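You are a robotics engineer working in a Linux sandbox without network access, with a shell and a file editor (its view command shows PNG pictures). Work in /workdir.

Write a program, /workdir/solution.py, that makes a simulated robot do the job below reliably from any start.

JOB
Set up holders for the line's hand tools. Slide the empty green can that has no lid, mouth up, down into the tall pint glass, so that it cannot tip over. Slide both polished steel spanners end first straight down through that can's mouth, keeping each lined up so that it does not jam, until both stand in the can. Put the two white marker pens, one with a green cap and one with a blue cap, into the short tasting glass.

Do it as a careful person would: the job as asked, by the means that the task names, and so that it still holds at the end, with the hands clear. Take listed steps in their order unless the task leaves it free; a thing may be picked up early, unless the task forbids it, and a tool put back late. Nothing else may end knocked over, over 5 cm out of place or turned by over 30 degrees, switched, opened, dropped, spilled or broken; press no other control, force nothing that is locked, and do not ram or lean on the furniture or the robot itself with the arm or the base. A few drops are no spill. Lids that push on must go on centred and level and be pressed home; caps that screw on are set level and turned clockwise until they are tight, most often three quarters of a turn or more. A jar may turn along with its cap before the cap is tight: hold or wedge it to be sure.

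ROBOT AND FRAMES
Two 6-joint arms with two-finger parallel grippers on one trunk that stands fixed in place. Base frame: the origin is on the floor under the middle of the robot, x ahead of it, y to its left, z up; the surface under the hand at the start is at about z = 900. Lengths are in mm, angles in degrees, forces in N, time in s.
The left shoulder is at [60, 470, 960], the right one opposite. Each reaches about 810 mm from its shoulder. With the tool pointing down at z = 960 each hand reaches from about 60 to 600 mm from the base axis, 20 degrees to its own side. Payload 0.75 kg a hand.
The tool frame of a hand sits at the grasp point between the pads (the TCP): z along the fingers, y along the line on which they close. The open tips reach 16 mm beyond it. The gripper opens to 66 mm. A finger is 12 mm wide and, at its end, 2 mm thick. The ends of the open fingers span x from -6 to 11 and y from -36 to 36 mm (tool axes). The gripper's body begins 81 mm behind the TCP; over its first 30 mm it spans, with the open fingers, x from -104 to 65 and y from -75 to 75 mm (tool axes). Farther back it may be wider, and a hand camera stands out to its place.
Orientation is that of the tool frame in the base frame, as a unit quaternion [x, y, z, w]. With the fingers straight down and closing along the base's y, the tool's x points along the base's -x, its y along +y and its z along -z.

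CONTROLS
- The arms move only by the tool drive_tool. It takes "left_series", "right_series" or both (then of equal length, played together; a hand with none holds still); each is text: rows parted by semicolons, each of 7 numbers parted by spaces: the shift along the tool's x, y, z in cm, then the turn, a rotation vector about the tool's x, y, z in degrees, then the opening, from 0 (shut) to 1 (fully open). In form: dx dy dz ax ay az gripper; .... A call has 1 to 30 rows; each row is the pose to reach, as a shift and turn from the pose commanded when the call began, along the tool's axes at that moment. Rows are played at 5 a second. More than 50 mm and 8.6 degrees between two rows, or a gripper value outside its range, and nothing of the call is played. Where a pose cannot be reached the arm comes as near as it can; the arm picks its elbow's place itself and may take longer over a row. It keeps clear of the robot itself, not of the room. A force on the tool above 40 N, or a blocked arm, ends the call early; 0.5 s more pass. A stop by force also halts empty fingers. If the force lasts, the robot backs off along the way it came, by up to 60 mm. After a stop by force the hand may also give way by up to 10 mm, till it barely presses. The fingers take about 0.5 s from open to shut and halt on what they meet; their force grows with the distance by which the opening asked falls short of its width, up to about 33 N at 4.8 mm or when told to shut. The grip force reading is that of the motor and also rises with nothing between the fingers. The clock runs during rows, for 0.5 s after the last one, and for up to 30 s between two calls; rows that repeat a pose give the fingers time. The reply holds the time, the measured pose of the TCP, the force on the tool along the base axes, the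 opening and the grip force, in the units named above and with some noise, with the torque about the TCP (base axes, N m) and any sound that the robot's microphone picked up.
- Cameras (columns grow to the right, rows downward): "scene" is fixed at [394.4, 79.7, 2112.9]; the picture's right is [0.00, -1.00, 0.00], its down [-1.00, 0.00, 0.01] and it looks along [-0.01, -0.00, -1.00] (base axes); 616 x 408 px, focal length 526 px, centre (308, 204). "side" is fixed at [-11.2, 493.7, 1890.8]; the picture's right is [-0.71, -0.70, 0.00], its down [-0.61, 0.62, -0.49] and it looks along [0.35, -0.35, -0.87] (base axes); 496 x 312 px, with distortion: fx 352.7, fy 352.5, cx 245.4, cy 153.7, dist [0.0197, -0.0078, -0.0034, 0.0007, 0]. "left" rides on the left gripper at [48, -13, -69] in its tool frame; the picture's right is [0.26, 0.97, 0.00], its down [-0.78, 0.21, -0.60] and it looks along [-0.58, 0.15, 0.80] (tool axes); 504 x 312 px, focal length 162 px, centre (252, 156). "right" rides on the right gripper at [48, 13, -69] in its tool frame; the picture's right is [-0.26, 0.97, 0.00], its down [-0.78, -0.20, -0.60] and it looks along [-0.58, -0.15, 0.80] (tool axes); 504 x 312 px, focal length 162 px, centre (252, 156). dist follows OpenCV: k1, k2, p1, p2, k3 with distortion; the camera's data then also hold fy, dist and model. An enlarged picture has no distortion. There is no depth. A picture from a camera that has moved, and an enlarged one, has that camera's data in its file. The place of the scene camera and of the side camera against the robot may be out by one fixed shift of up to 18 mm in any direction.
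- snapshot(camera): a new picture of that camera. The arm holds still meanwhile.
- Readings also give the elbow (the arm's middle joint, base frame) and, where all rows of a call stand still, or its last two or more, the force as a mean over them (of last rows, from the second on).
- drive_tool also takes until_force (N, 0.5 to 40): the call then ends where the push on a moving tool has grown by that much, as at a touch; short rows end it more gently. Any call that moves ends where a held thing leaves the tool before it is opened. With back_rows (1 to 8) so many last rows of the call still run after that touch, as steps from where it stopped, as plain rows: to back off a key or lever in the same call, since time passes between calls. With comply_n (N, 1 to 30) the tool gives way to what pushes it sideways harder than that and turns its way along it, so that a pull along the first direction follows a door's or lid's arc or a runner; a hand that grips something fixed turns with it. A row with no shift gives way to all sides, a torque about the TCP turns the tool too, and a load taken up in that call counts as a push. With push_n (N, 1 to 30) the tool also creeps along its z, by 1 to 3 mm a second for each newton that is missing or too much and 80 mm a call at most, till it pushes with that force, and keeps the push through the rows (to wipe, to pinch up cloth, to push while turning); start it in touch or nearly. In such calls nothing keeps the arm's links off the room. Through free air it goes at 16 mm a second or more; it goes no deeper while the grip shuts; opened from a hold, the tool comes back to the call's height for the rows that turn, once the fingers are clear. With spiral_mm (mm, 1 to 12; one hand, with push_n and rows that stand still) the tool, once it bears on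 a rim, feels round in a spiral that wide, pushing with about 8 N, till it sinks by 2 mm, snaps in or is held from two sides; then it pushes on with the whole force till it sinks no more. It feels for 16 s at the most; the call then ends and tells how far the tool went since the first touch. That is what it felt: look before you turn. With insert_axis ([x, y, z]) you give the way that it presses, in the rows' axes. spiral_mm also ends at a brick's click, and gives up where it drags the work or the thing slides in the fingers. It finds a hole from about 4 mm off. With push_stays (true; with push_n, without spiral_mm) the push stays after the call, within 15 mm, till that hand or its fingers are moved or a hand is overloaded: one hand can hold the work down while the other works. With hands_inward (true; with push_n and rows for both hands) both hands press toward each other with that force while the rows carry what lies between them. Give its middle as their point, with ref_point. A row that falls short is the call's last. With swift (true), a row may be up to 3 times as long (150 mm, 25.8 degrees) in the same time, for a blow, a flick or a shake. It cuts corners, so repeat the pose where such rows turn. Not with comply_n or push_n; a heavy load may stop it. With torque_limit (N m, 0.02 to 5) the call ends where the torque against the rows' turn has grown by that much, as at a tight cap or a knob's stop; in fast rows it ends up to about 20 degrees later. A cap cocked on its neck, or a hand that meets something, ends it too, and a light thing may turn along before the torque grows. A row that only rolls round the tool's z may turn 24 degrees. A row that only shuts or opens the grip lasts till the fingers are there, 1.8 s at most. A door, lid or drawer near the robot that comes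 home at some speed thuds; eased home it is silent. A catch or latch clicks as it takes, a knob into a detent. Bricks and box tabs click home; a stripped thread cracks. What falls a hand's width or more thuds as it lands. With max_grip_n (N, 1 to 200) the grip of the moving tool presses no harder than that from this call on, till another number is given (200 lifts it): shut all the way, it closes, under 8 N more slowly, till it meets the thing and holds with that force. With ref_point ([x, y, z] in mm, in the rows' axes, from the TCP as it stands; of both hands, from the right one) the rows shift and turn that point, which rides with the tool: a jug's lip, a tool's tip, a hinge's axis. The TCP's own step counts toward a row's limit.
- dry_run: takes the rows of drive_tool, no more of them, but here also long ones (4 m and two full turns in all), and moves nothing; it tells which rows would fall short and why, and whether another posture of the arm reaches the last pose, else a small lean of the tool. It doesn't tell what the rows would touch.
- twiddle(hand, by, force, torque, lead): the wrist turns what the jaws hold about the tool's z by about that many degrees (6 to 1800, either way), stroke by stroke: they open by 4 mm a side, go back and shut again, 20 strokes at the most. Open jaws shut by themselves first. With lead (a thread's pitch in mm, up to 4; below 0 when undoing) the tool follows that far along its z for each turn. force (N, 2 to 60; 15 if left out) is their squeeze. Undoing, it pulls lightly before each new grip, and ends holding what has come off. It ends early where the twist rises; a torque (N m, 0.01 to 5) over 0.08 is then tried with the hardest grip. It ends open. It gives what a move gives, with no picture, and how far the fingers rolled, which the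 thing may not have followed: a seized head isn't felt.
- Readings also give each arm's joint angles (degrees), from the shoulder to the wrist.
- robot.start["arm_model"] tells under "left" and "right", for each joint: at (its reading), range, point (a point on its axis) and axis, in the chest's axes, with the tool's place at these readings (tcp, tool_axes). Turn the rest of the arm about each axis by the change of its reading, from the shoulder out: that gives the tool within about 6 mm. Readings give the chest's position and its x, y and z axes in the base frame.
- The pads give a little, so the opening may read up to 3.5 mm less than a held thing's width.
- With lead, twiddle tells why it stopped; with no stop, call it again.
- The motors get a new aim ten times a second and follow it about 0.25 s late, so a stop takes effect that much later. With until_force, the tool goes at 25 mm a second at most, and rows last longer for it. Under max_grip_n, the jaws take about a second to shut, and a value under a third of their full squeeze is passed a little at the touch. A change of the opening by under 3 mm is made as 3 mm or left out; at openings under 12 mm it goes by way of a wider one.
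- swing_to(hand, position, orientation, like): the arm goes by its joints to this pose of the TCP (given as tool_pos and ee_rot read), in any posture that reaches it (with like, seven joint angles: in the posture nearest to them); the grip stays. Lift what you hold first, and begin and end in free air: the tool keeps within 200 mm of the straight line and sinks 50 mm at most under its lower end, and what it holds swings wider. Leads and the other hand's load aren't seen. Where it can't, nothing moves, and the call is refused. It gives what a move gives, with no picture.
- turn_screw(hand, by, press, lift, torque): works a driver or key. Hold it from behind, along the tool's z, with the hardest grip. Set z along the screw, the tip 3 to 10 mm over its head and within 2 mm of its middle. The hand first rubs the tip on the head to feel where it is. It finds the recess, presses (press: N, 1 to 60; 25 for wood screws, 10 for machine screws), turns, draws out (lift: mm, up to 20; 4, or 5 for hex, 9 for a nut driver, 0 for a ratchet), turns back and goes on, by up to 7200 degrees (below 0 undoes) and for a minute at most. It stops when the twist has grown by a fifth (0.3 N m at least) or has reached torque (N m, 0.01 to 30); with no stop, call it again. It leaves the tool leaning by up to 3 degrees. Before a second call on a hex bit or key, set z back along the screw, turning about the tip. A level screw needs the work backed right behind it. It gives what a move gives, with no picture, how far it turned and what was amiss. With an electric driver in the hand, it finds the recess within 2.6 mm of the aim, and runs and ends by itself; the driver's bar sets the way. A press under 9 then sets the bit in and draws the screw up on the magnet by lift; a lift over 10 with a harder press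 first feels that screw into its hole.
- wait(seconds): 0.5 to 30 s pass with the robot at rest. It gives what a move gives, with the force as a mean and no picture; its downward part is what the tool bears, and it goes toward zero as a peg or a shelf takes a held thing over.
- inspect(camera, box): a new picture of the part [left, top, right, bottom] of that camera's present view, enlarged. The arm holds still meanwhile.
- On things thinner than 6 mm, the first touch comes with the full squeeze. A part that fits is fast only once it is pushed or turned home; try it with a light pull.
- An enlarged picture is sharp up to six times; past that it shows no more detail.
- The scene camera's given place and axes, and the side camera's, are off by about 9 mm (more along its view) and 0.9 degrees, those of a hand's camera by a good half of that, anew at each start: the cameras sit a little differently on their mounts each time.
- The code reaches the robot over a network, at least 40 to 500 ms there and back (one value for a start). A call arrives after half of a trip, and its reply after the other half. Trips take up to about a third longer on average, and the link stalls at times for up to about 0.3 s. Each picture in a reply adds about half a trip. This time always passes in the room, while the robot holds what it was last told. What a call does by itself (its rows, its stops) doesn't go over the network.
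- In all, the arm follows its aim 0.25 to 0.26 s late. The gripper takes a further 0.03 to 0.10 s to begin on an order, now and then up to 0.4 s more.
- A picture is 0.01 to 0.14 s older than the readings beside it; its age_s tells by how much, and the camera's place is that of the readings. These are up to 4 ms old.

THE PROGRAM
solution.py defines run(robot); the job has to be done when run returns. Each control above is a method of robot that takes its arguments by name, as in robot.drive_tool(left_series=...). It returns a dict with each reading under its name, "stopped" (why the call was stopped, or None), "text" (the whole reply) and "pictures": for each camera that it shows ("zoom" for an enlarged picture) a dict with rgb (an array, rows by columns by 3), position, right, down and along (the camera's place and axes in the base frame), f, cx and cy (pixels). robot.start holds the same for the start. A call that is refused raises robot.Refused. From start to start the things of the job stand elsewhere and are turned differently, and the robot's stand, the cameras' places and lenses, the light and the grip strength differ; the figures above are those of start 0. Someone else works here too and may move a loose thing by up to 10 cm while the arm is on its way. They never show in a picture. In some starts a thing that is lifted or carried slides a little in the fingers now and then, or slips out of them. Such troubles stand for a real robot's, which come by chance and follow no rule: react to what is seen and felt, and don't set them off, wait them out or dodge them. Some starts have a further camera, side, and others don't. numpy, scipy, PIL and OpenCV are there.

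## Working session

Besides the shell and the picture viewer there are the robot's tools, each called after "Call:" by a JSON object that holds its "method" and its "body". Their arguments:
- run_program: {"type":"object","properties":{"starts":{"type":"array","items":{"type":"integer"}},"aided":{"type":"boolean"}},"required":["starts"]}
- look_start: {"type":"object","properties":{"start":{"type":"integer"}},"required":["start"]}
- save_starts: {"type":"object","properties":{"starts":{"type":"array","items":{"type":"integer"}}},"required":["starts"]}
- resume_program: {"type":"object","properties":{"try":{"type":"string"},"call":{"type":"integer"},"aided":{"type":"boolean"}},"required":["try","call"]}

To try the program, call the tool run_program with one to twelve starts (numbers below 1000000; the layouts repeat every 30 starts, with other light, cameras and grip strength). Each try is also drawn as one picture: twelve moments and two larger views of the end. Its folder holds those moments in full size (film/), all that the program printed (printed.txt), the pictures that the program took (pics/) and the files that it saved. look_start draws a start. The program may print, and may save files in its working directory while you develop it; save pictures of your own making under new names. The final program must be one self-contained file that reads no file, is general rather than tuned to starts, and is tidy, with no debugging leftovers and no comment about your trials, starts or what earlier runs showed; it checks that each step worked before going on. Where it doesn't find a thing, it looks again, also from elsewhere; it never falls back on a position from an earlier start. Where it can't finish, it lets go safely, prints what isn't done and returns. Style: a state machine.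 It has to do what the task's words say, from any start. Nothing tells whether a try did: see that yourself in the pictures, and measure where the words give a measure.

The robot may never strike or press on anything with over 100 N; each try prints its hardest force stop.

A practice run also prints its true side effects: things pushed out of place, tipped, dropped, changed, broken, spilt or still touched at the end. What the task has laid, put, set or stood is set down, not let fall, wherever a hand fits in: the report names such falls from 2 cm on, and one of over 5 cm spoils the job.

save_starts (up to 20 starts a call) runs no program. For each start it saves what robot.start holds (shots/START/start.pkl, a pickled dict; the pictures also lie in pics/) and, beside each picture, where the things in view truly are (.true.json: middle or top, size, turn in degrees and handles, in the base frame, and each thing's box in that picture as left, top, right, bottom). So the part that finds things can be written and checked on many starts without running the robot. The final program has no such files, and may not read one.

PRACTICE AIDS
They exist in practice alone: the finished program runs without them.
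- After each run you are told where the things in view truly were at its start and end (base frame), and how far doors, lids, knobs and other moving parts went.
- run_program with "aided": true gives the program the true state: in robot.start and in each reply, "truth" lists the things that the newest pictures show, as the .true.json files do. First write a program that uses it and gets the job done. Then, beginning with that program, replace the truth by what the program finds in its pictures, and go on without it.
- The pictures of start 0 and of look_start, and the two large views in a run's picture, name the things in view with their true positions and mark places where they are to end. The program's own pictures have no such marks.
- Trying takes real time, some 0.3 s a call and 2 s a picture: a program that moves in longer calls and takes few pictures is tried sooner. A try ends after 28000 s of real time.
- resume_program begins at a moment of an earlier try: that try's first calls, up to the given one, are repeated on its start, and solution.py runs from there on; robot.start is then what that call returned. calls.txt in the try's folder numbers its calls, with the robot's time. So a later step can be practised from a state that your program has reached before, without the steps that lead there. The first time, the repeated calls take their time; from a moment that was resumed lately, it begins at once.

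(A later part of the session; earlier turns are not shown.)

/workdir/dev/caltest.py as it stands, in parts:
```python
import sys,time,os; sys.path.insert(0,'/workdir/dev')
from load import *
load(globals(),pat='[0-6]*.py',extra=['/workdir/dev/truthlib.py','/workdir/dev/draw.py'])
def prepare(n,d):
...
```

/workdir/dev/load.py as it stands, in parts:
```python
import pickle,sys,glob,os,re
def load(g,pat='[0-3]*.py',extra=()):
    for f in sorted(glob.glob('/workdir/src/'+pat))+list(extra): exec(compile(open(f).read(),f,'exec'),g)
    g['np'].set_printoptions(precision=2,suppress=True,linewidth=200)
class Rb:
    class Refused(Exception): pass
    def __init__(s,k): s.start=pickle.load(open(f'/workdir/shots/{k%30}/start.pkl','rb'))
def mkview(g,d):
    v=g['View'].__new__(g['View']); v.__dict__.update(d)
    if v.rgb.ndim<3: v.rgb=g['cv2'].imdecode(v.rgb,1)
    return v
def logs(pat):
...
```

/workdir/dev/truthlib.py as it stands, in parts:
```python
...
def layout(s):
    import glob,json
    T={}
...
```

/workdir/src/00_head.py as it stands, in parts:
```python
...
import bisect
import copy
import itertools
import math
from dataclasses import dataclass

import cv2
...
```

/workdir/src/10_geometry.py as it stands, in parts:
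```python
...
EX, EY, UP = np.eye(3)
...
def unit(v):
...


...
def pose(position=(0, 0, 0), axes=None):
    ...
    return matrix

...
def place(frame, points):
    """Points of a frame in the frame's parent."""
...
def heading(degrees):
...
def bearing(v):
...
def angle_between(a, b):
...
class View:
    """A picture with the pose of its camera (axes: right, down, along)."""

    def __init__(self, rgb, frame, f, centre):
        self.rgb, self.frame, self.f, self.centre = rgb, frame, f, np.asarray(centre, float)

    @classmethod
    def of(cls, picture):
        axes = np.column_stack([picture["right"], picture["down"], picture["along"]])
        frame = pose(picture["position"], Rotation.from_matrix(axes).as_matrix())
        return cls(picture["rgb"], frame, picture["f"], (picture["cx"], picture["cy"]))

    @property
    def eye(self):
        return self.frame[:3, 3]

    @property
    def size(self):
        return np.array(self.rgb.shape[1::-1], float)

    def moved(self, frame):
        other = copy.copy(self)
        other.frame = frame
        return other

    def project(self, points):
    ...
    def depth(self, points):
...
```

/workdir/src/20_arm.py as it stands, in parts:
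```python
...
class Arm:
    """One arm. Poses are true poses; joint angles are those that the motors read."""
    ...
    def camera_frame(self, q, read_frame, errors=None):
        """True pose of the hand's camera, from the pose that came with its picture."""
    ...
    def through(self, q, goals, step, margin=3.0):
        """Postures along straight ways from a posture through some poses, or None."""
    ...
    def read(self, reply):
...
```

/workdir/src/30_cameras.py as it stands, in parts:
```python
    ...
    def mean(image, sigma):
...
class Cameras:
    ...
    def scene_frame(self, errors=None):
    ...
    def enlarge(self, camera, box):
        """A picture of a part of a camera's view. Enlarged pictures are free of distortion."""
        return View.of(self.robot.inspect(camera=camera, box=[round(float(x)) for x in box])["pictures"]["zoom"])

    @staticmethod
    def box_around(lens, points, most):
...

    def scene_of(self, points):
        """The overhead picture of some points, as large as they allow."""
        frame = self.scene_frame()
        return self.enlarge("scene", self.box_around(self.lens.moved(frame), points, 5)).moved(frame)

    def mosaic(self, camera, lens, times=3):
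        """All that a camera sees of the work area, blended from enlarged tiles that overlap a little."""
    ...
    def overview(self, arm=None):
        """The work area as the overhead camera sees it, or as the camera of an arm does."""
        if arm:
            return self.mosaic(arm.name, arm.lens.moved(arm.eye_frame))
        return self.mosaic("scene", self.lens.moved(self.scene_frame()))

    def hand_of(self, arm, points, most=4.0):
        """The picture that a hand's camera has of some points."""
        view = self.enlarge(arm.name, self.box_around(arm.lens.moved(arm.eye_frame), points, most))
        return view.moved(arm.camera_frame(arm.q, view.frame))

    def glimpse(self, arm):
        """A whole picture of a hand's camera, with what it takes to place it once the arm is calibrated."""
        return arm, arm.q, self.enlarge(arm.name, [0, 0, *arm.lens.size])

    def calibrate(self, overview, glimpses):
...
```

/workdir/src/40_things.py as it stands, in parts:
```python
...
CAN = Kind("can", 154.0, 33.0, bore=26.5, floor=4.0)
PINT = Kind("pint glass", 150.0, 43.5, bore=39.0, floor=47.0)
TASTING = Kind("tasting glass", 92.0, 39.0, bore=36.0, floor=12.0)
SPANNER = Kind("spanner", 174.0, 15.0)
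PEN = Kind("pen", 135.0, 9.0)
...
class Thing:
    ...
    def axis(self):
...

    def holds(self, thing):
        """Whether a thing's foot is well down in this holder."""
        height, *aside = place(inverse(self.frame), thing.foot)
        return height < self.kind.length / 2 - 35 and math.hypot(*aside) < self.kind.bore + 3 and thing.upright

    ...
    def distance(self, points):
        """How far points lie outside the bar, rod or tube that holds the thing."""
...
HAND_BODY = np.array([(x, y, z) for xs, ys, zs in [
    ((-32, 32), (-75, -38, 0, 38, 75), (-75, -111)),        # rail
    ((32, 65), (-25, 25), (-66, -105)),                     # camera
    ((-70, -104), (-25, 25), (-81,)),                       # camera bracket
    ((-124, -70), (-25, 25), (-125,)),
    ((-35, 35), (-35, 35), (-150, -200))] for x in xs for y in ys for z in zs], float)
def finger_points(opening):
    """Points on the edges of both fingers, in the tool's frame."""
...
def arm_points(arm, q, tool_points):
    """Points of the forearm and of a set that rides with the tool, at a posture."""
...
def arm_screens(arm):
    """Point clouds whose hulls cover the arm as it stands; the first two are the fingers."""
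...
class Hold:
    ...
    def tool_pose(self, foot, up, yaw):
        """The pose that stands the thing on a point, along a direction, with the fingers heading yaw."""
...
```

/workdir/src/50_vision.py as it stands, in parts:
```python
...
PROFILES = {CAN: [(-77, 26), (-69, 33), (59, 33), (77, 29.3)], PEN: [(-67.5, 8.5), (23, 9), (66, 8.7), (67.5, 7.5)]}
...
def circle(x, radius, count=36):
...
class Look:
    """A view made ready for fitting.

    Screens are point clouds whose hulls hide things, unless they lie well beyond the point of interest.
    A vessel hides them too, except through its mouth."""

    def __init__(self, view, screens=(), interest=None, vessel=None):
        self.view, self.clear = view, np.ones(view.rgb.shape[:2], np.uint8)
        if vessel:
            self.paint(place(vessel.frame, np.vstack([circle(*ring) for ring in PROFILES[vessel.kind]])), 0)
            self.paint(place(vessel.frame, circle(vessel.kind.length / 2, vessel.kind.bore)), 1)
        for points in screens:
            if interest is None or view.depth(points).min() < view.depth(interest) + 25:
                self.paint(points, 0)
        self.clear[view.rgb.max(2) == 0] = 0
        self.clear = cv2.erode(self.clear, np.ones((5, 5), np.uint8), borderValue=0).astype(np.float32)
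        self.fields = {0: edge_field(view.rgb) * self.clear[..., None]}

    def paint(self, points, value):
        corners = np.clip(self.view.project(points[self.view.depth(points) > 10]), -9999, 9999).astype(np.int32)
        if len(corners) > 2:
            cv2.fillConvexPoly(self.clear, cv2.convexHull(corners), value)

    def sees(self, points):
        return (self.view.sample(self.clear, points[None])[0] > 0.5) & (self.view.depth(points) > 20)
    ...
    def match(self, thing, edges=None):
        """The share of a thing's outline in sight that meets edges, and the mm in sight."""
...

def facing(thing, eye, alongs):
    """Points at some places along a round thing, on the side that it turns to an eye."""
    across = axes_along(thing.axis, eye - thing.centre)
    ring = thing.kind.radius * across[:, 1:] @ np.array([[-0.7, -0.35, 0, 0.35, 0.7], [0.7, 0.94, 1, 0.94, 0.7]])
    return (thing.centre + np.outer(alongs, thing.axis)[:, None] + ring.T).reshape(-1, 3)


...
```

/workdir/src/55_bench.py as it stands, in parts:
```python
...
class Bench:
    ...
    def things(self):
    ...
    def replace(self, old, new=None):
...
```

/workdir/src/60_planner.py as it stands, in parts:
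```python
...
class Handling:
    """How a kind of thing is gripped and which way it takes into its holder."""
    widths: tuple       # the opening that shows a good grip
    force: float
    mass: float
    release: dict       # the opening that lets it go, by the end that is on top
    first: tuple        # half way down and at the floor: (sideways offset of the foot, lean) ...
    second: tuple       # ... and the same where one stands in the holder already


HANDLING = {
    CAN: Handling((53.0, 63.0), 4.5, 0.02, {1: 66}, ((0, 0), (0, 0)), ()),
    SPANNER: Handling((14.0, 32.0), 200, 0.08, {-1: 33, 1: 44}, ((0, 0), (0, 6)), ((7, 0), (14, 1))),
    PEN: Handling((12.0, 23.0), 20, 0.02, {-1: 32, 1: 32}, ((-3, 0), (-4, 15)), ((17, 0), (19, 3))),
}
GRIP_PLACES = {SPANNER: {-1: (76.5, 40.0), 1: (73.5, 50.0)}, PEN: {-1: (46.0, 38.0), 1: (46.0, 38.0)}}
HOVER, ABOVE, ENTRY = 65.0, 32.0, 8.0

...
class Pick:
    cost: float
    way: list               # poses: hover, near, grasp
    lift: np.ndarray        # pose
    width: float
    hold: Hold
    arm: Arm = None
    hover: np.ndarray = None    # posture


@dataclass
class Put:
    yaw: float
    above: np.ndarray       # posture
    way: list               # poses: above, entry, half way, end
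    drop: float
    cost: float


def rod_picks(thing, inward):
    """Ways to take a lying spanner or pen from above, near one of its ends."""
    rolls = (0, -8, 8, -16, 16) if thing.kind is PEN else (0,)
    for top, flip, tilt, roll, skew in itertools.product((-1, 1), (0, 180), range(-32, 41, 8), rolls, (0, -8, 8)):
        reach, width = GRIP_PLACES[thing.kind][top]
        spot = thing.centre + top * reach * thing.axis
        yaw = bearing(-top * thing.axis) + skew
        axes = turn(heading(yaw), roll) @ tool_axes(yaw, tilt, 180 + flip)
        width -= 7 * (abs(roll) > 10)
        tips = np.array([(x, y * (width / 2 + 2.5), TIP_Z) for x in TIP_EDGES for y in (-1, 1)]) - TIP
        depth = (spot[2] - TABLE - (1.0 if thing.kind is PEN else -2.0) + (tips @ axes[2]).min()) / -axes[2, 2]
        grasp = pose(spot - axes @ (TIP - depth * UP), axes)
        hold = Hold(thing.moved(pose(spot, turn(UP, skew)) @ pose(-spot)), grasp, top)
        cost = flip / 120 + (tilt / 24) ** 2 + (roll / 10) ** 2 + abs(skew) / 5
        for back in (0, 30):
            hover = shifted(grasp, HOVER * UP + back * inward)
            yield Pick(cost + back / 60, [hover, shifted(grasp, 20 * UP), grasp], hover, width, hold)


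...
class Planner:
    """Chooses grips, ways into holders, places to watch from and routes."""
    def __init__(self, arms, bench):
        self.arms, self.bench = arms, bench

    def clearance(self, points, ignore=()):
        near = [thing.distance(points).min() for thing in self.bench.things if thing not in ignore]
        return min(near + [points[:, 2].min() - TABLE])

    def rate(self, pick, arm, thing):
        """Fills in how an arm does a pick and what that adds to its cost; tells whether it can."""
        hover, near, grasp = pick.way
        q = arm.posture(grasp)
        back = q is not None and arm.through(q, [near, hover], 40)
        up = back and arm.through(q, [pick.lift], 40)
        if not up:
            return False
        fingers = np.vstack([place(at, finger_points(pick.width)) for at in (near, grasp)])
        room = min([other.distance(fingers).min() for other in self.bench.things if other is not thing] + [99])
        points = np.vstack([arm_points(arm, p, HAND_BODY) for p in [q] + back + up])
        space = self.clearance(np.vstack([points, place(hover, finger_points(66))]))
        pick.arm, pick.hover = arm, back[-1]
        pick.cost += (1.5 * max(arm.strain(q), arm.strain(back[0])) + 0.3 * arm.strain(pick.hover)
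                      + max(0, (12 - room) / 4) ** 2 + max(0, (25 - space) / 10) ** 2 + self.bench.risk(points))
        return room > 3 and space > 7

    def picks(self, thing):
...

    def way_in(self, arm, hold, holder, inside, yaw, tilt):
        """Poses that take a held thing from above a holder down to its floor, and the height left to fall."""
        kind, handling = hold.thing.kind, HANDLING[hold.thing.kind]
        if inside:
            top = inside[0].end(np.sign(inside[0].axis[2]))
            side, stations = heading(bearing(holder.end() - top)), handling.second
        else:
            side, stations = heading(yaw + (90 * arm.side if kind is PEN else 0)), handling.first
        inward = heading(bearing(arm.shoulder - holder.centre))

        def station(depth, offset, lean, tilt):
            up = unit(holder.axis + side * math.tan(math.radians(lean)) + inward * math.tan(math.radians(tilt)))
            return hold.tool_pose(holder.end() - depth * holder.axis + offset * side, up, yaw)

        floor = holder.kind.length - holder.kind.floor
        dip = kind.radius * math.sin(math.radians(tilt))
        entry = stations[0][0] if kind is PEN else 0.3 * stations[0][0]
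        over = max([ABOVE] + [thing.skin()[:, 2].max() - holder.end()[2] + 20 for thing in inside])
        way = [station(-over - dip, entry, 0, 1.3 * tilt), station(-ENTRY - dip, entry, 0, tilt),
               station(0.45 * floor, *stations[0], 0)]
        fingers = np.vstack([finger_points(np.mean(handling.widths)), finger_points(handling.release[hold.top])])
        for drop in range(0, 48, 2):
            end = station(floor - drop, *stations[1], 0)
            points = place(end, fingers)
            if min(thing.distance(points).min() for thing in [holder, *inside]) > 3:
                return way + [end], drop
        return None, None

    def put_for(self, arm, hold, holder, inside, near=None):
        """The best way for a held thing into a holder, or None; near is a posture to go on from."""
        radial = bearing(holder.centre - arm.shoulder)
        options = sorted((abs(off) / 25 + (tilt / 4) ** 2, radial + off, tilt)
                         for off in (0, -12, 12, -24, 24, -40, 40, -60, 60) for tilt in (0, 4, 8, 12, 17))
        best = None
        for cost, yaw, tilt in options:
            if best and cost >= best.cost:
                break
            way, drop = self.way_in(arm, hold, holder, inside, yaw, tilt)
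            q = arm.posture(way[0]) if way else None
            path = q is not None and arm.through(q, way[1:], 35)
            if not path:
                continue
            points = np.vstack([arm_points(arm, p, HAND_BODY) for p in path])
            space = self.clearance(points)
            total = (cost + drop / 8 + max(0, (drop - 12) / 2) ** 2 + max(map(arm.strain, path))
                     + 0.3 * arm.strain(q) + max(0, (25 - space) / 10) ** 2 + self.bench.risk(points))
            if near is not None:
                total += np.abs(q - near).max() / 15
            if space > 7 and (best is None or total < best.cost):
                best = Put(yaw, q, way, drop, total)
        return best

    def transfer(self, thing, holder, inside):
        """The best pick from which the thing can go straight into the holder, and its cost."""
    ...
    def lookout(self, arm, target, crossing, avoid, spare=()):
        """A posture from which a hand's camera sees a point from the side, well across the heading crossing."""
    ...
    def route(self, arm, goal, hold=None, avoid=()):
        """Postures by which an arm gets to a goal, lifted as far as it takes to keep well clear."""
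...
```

View /workdir/view/a.png

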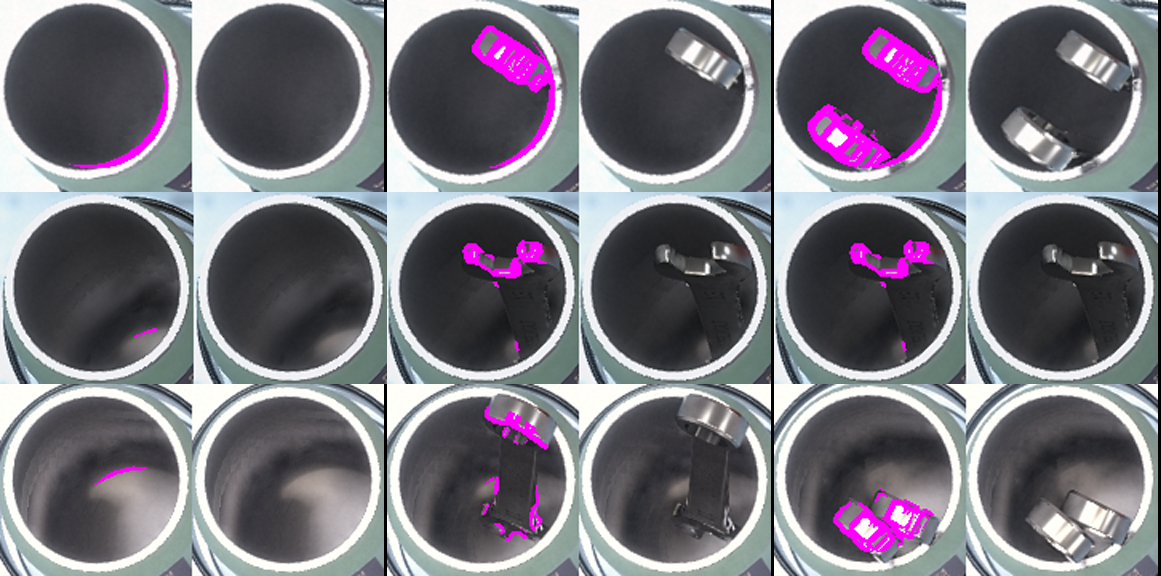

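```bash
cd /workdir; python3 - <<'E'
def sub(p,*pairs):
    s=open(p).read()
    for a,b in pairs:
        assert s.count(a)==1,(p,a,s.count(a))
        s=s.replace(a,b)
    open(p,'w').write(s)
sub('src/00_head.py',("import copy\n","import collections\nimport copy\nimport enum\n"),("import dataclass\n","import dataclass, replace\n"))
sub('src/10_geometry.py',('''    """A picture with the pose of its camera (axes: right, down, along)."""
''','''    """A picture with the pose of its camera (axes: right, down, along).

    Its screens are point clouds whose hulls cover what the arms hide in it."""
'''),('''np.asarray(centre, float)

    @classmethod''','''np.asarray(centre, float)
        self.screens = []

    @classmethod'''))
sub('src/30_cameras.py',('''        return View.of(self.robot.inspect(camera=camera, box=[round(float(x)) for x in box])["pictures"]["zoom"])
''','''        reply = self.robot.inspect(camera=camera, box=[round(float(x)) for x in box])
        for arm in self.arms:
            arm.read(reply)
        return View.of(reply["pictures"]["zoom"])

    def screened(self, view, owner, interest=None):
        """Adds the parts of the arms as screens, except those that lie well beyond the point of interest."""
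        parts = [part for arm in self.arms for part in arm_screens(arm)[:2 if arm is owner else None]]
        view.screens = [part for part in parts if interest is None or view.depth(part).min() < view.depth(interest) + 25]
        return view
'''),('''    def scene_of(self, points):
        """The overhead picture of some points, as large as they allow."""
        frame = self.scene_frame()
        return self.enlarge("scene", self.box_around(self.lens.moved(frame), points, 5)).moved(frame)
''','''    def close_up(self, points, arm=None):
        """A picture of some points, as large as they allow: from overhead, or by the camera of an arm."""
        if arm:
            view = self.enlarge(arm.name, self.box_around(arm.lens.moved(arm.eye_frame), points, 5))
            view = view.moved(arm.camera_frame(arm.q, view.frame))
        else:
            lens = self.lens.moved(self.scene_frame())
            view = self.enlarge("scene", self.box_around(lens, points, 5)).moved(lens.frame)
        return self.screened(view, arm, points.mean(0))
'''),('''            return self.mosaic(arm.name, arm.lens.moved(arm.eye_frame))
        return self.mosaic("scene", self.lens.moved(self.scene_frame()))

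    def hand_of(self, arm, points, most=4.0):
        """The picture that a hand's camera has of some points."""
        view = self.enlarge(arm.name, self.box_around(arm.lens.moved(arm.eye_frame), points, most))
        return view.moved(arm.camera_frame(arm.q, view.frame))
''','''            return self.screened(self.mosaic(arm.name, arm.lens.moved(arm.eye_frame)), arm)
        return self.screened(self.mosaic("scene", self.lens.moved(self.scene_frame())), None)
'''),('''        return arm, arm.q, self.enlarge(arm.name, [0, 0, *arm.lens.size])
''','''        view = self.enlarge(arm.name, [0, 0, *arm.lens.size])
        return arm, arm.q, view
'''))
sub('src/40_things.py',('''    def holds(self, thing):''','''    @property
    def top(self):
        return self.end(math.copysign(1, self.axis[2]))

    def holds(self, thing):'''))
sub('src/50_vision.py',('''    """A view made ready for fitting.

    Screens are point clouds whose hulls hide things, unless they lie well beyond the point of interest.
    A vessel hides them too, except through its mouth."""

    def __init__(self, view, screens=(), interest=None, vessel=None):
        self.view, self.clear = view, np.ones(view.rgb.shape[:2], np.uint8)
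        if vessel:
            self.paint(place(vessel.frame, np.vstack([circle(*ring) for ring in PROFILES[vessel.kind]])), 0)
            self.paint(place(vessel.frame, circle(vessel.kind.length / 2, vessel.kind.bore)), 1)
        for points in screens:
            if interest is None or view.depth(points).min() < view.depth(interest) + 25:
                self.paint(points, 0)
''','''    """A view made ready for fitting, without what the arms and some things hide in it."""

    def __init__(self, view, hiding=()):
        self.view, self.clear = view, np.ones(view.rgb.shape[:2], np.uint8)
        for points in view.screens + [thing.skin() for thing in hiding]:
            corners = np.clip(view.project(points[view.depth(points) > 10]), -9999, 9999).astype(np.int32)
            if len(corners) > 2:
                cv2.fillConvexPoly(self.clear, cv2.convexHull(corners), 0)
'''),('''    def paint(self, points, value):
        corners = np.clip(self.view.project(points[self.view.depth(points) > 10]), -9999, 9999).astype(np.int32)
        if len(corners) > 2:
            cv2.fillConvexPoly(self.clear, cv2.convexHull(corners), value)

''',''),('''def facing(thing''','''def agreement(looks, thing):
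    """The share of a thing's outline that meets edges, over several looks."""
    shares, lengths = np.array([look.match(thing) for look in looks]).T
    return shares @ lengths / max(lengths.sum(), 80)


def facing(thing'''))
sub('src/60_planner.py',('''    widths: tuple       # the opening that shows a good grip
    force: float
    mass: float
    release: dict       # the opening that lets it go, by the end that is on top
    first: tuple        # half way down and at the floor: (sideways offset of the foot, lean) ...
    second: tuple       # ... and the same where one stands in the holder already


HANDLING = {
    CAN: Handling((53.0, 63.0), 4.5, 0.02, {1: 66}, ((0, 0), (0, 0)), ()),
    SPANNER: Handling((14.0, 32.0), 200, 0.08, {-1: 33, 1: 44}, ((0, 0), (0, 6)), ((7, 0), (14, 1))),
    PEN: Handling((12.0, 23.0), 20, 0.02, {-1: 32, 1: 32}, ((-3, 0), (-4, 15)), ((17, 0), (19, 3))),
}
GRIP_PLACES = {SPANNER: {-1: (76.5, 40.0), 1: (73.5, 50.0)}, PEN: {-1: (46.0, 38.0), 1: (46.0, 38.0)}}
''','''    grips: dict         # by the end that is to be on top
    force: float
    mass: float
    stance: tuple       # of the first in its holder: how far its foot is set aside, and its lean to that side
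    lanes: tuple        # how far from the holder's axis the second may go down


@dataclass(frozen=True)
class Grip:
    spot: tuple         # on the thing
    widths: tuple       # between these the opening shows a good grip
    before: float       # the opening before the grip
    after: float        # the opening that lets the thing go


HANDLING = {
    CAN: Handling({1: Grip((42, 0, 0), (54, 63), 66, 66)}, 4.5, 0.02, (0, 0), ()),
    SPANNER: Handling({-1: Grip((-74.5, 0, 0), (16, 22), 40, 33), 1: Grip((71.5, 1.6, 0), (25, 32), 50, 44)},
                      200, 0.08, (6, 4), (6, 11)),
    PEN: Handling({top: Grip((46 * top, 0, 0), (13, 21), 38, 32) for top in (-1, 1)}, 20, 0.02, (7, 11), (13, 19)),
}
'''),('''    hover: np.ndarray = None    # posture

''','''    hover: np.ndarray = None    # posture

    def moved(self, frame):
        return replace(self, way=[frame @ at for at in self.way], lift=frame @ self.lift)

'''),('''    drop: float
    cost: float
''','''    path: list              # postures along it
    cost: float
'''),('''        reach, width = GRIP_PLACES[thing.kind][top]
        spot = thing.centre + top * reach * thing.axis
''','''        grip = HANDLING[thing.kind].grips[top]
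        spot = place(thing.frame, grip.spot)
'''),("        width -= 7 * (abs(roll) > 10)\n","        width = grip.before - 7 * (abs(roll) > 10)\n"))
s=open('src/60_planner.py').read()
a=s.index("    def way_in("); b=s.index("    def put_for(")
s=s[:a]+'''    def lane(self, hold, holder, inside, yaw):
        """The offset from a holder's axis at which a held thing best passes the rim and what stands in it."""
        handling, floor = HANDLING[hold.thing.kind], holder.kind.length - holder.kind.floor
        tool = hold.tool_pose(holder.end(), holder.axis, yaw)
        skin = hold.thing.moved(tool).skin()
        foot = skin[(skin - holder.end()) @ holder.axis < 5]
        fingers = place(tool, finger_points(handling.grips[hold.top].after)) - floor * holder.axis
        swept = np.vstack([fingers] + [foot - depth * holder.axis for depth in np.linspace(-30, floor, 14)])
        leeway = 0.06 * np.maximum(holder.end()[2] - swept[:, 2], 0)    # deep down a touch does no harm
        lanes = np.array([reach * heading(way) for reach in handling.lanes for way in range(0, 360, 20)])
        room = np.min([(thing.distance(swept + lanes[:, None]) + leeway).min(1) for thing in inside], axis=0)
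        rim = holder.kind.bore - 2 - np.linalg.norm(foot + lanes[:, None] - holder.end(), axis=2).max(1)
        tried = sum(8 * (np.linalg.norm(lanes - lane, axis=1) < 9) for lane in self.blocked_lanes)
        return lanes[np.argmax(np.minimum(room, rim) + 0.2 * room - tried)]

    def way_in(self, arm, hold, holder, inside, yaw, tilt):
        """Poses that take a held thing from above a holder down to its floor, and the height left to fall."""
        kind, handling = hold.thing.kind, HANDLING[hold.thing.kind]
        inward = heading(bearing(arm.shoulder - holder.centre))
        side = heading(yaw + (90 * arm.side if kind is PEN else 0))
        lane = self.lane(hold, holder, inside, yaw) if inside else 0 * side
        aside, lean = (0, 0) if inside else handling.stance

        def station(depth, aside=0.0, lean=0.0, tilt=0.0):
            up = unit(holder.axis + side * math.tan(math.radians(lean)) + inward * math.tan(math.radians(tilt)))
            return hold.tool_pose(holder.end() - depth * holder.axis + lane + aside * side, up, yaw)

        floor = holder.kind.length - holder.kind.floor
        dip = kind.radius * math.sin(math.radians(tilt))
        over = max([ABOVE] + [thing.top[2] - holder.end()[2] + 22 for thing in inside])
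        way = [station(-over - dip, tilt=1.3 * tilt), station(-ENTRY - dip, tilt=tilt), station(0.45 * floor, aside / 2)]
        grip = handling.grips[hold.top]
        fingers = np.vstack([finger_points(np.mean(grip.widths)), finger_points(grip.after)])
        for drop in range(0, 44, 2):
            end = station(floor - drop, aside, lean)
            points = place(end, fingers)
            if min(thing.distance(points).min() for thing in [holder, *inside]) > 3:
                return way + [end], drop
        return None, None

'''+s[b:]
s=s.replace("best = Put(yaw, q, way, drop, total)","best = Put(yaw, q, way, [q] + path, total)")
s=s.replace("""        self.arms, self.bench = arms, bench

""","""        self.arms, self.bench = arms, bench
        self.blocked_lanes = []                     # where the thing in hand has met something on its way down
        self.failed_grips = collections.Counter()   # by kind and end

""")
s=s.replace("""+ max(0, (12 - room) / 4) ** 2 + max(0, (25 - space) / 10) ** 2 + self.bench.risk(points))
        return""","""+ max(0, (12 - room) / 4) ** 2 + max(0, (25 - space) / 10) ** 2 + self.bench.risk(points)
                      + self.failed_grips[thing.kind, pick.hold.top] ** 2)
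        return""")
open('src/60_planner.py','w').write(s)
E
cat > dev/plantest.py <<'E'
import sys,time; sys.path.insert(0,'/workdir/dev')
from load import *
load(globals(),pat='[0-6]*.py',extra=['/workdir/dev/truthlib.py'])
class B:
    def risk(s,p): return 0
for s in map(int,sys.argv[1:]) if len(sys.argv)>1 else range(30):
    r=Rb(s); arms=[Arm(r,'left'),Arm(r,'right')]; b=B(); b.things=layout(s); P=Planner(arms,b); o=f'{s:2d}'; t0=time.time()
    holder={CAN:[t for t in b.things if t.kind is PINT][0],PEN:[t for t in b.things if t.kind is TASTING][0]}
    for kind in (CAN,SPANNER,PEN):
        inside=[]
        for th in [t for t in b.things if t.kind is kind]:
            pick,c=P.transfer(th,holder[kind],inside)
            b.things.remove(th)
            if pick is None: o+=f' |{kind.name[:3]} NONE'; continue
            put=P.put_for(pick.arm,pick.hold,holder[kind],inside); a=pick.arm
            other=arms[1-arms.index(a)]
            lo=P.lookout(other,holder[kind].end()+50*UP,put.yaw,np.vstack([arm_points(a,q,HAND_BODY) for q in put.path]))
            a.q=a.through(pick.hover,pick.way[1:]+[pick.lift],20)[-1]; rt=P.route(a,put.above,pick.hold); a.q=a.home
            pitch=180-angle_between(pick.hold.up,UP); tl=angle_between(place(put.way[1],pick.hold.up)-put.way[1][:3,3],UP)
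            done=pick.hold.thing.moved(put.way[-1]); drop=done.foot[2]-holder[kind].foot[2]-holder[kind].kind.floor; done=done.moved(pose(-drop*UP))
            o+=f' |{kind.name[:1]} {a.name[0]}{pick.hold.top:+d}{"f" if pick.hold.up[0]>0 else ""} {pick.cost:.0f}+{put.cost:.0f}'+(f' t{tl:.0f}' if tl>1 else '')+(f' d{drop:.0f}' if drop>1 else '')+(' NOLOOK' if lo is None else '')
            b.things.append(done); inside.append(done)
            if kind is CAN: holder[SPANNER]=done
    print(o,f'{time.time()-t0:.0f}s',flush=True)
E
python3 dev/plantest.py
```

```text
 0 |c l+1 1+1 |s l-1 0+0 |s l+1 0+1 d2 |p r-1 0+0 |p r-1 0+0 2s
 1 |c l+1 1+1 |s l-1 0+0 |s l-1 0+0 |p r+1 0+0 |p r-1 0+0 2s
 2 |c l+1 1+1 |s l-1 0+0 |s l+1 2+1 d4 |p l+1 0+0 |p r+1 0+1 2s
 3 |c l+1 1+1 |s l-1 0+0 |s l+1 0+1 d4 |p r-1 0+0 |p r-1 0+0 2s
 4 |c l+1 1+3 t4 |s l+1 0+4 t4 d8 |s l-1 0+3 t4 d6 |p r-1 0+0 |p r-1 0+0 7s
 5 |c l+1 1+1 |s l-1 0+0 |s l-1 0+0 |p r-1 0+0 |p r-1 0+0 2s
 6 |c l+1 1+1 |s l-1 0+0 |s l-1 0+0 |p r-1 0+0 |p r+1 0+0 2s
 7 |c l+1 1+1 |s l-1 0+1 |s l-1 0+1 d4 |p r+1 0+0 |p r+1 0+0 2s
 8 |c l+1 1+2 |s l-1 0+3 d12 |s l-1 3+5 t4 |p r-1 0+1 |p r+1 2+1 3s
 9 |c l+1 1+1 |s l-1 0+1 |s l-1 0+1 d4 |p r-1 0+0 |p r+1 0+0 2s
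10 |c l+1 1+1 |s l-1 0+0 |s l-1 0+0 |p r-1 0+0 |p r+1 0+0 2s
11 |c l+1 1+1 |s l+1 0+1 d2 |s l-1 0+0 |p r-1 0+0 |p r-1 0+0 2s
12 |c l+1 1+1 |s l-1 0+0 |s l-1 0+0 |p r+1 0+0 |p r-1 0+0 2s
13 |c l+1 1+1 |s l-1 0+0 |s l-1 0+0 |p r+1 0+0 |p r+1 0+0 2s
14 |c l+1 1+1 |s l-1 0+0 |s l-1 0+0 |p l+1 0+5 t4 |p r+1 1+0 4s
15 |c l+1 1+1 |s l-1 0+0 |s l-1 0+0 |p r-1 0+0 |p r-1 0+0 2s
16 |c l+1 1+1 |s l+1 0+1 d2 |s l-1 0+0 |p l-1 0+0 |p r-1 0+0 2s
17 |c l+1 1+4 t4 |s l-1 0+5 t4 d12 |s l-1 0+4 t4 d8 |p r+1 0+0 |p r-1 0+0 9s
18 |c l+1 1+1 |s l-1 0+1 |s l-1 0+1 d4 |p r-1 0+0 |p r+1 0+0 2s
19 |c l+1 1+1 |s l-1 0+0 |s l-1 0+1 |p r+1 0+0 |p r-1 0+0 2s
20 |c l+1 1+1 |s l-1 0+0 |s l+1 0+1 d4 |p r-1 0+0 |p r-1 4+1 3s
21 |c l+1 1+3 |s l-1 0+3 t4 d6 |s l-1 0+3 t4 d8 |p r+1 0+0 |p r+1 0+0 8s
22 |c l+1 1+1 |s l-1 0+0 |s l-1 0+0 |p r-1 0+0 |p r-1 0+0 2s
23 |c l+1 1+1 |s l-1 0+0 |s l-1 0+0 |p r-1 0+0 |p r+1 0+0 2s
24 |c l+1 1+1 |s l-1 0+0 |s l-1 0+0 |p l+1 0+0 |p r+1 0+0 2s
25 |c l+1 1+1 |s l-1 0+2 d6 |s l-1 0+2 t4 |p r-1 0+0 |p r-1 0+0 3s
26 |c l+1 1+1 |s l-1 0+1 |s l+1 0+1 d6 |p r-1 0+0 |p r-1 1+1 3s
27 |c l+1 1+1 |s l-1 0+0 |s l-1 0+1 d4 |p r-1 0+0 |p r-1 0+0 2s
28 |c l+1 1+2 |s l-1 0+3 t4 d6 |s l+1 0+3 t4 d10 |p r-1 0+0 |p r-1 0+0 7s
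29 |c l+1 1+1 |s l-1 0+1 d6 |s l-1 0+1 d4 |p r-1 0+0 |p r-1 0+0 3s
```

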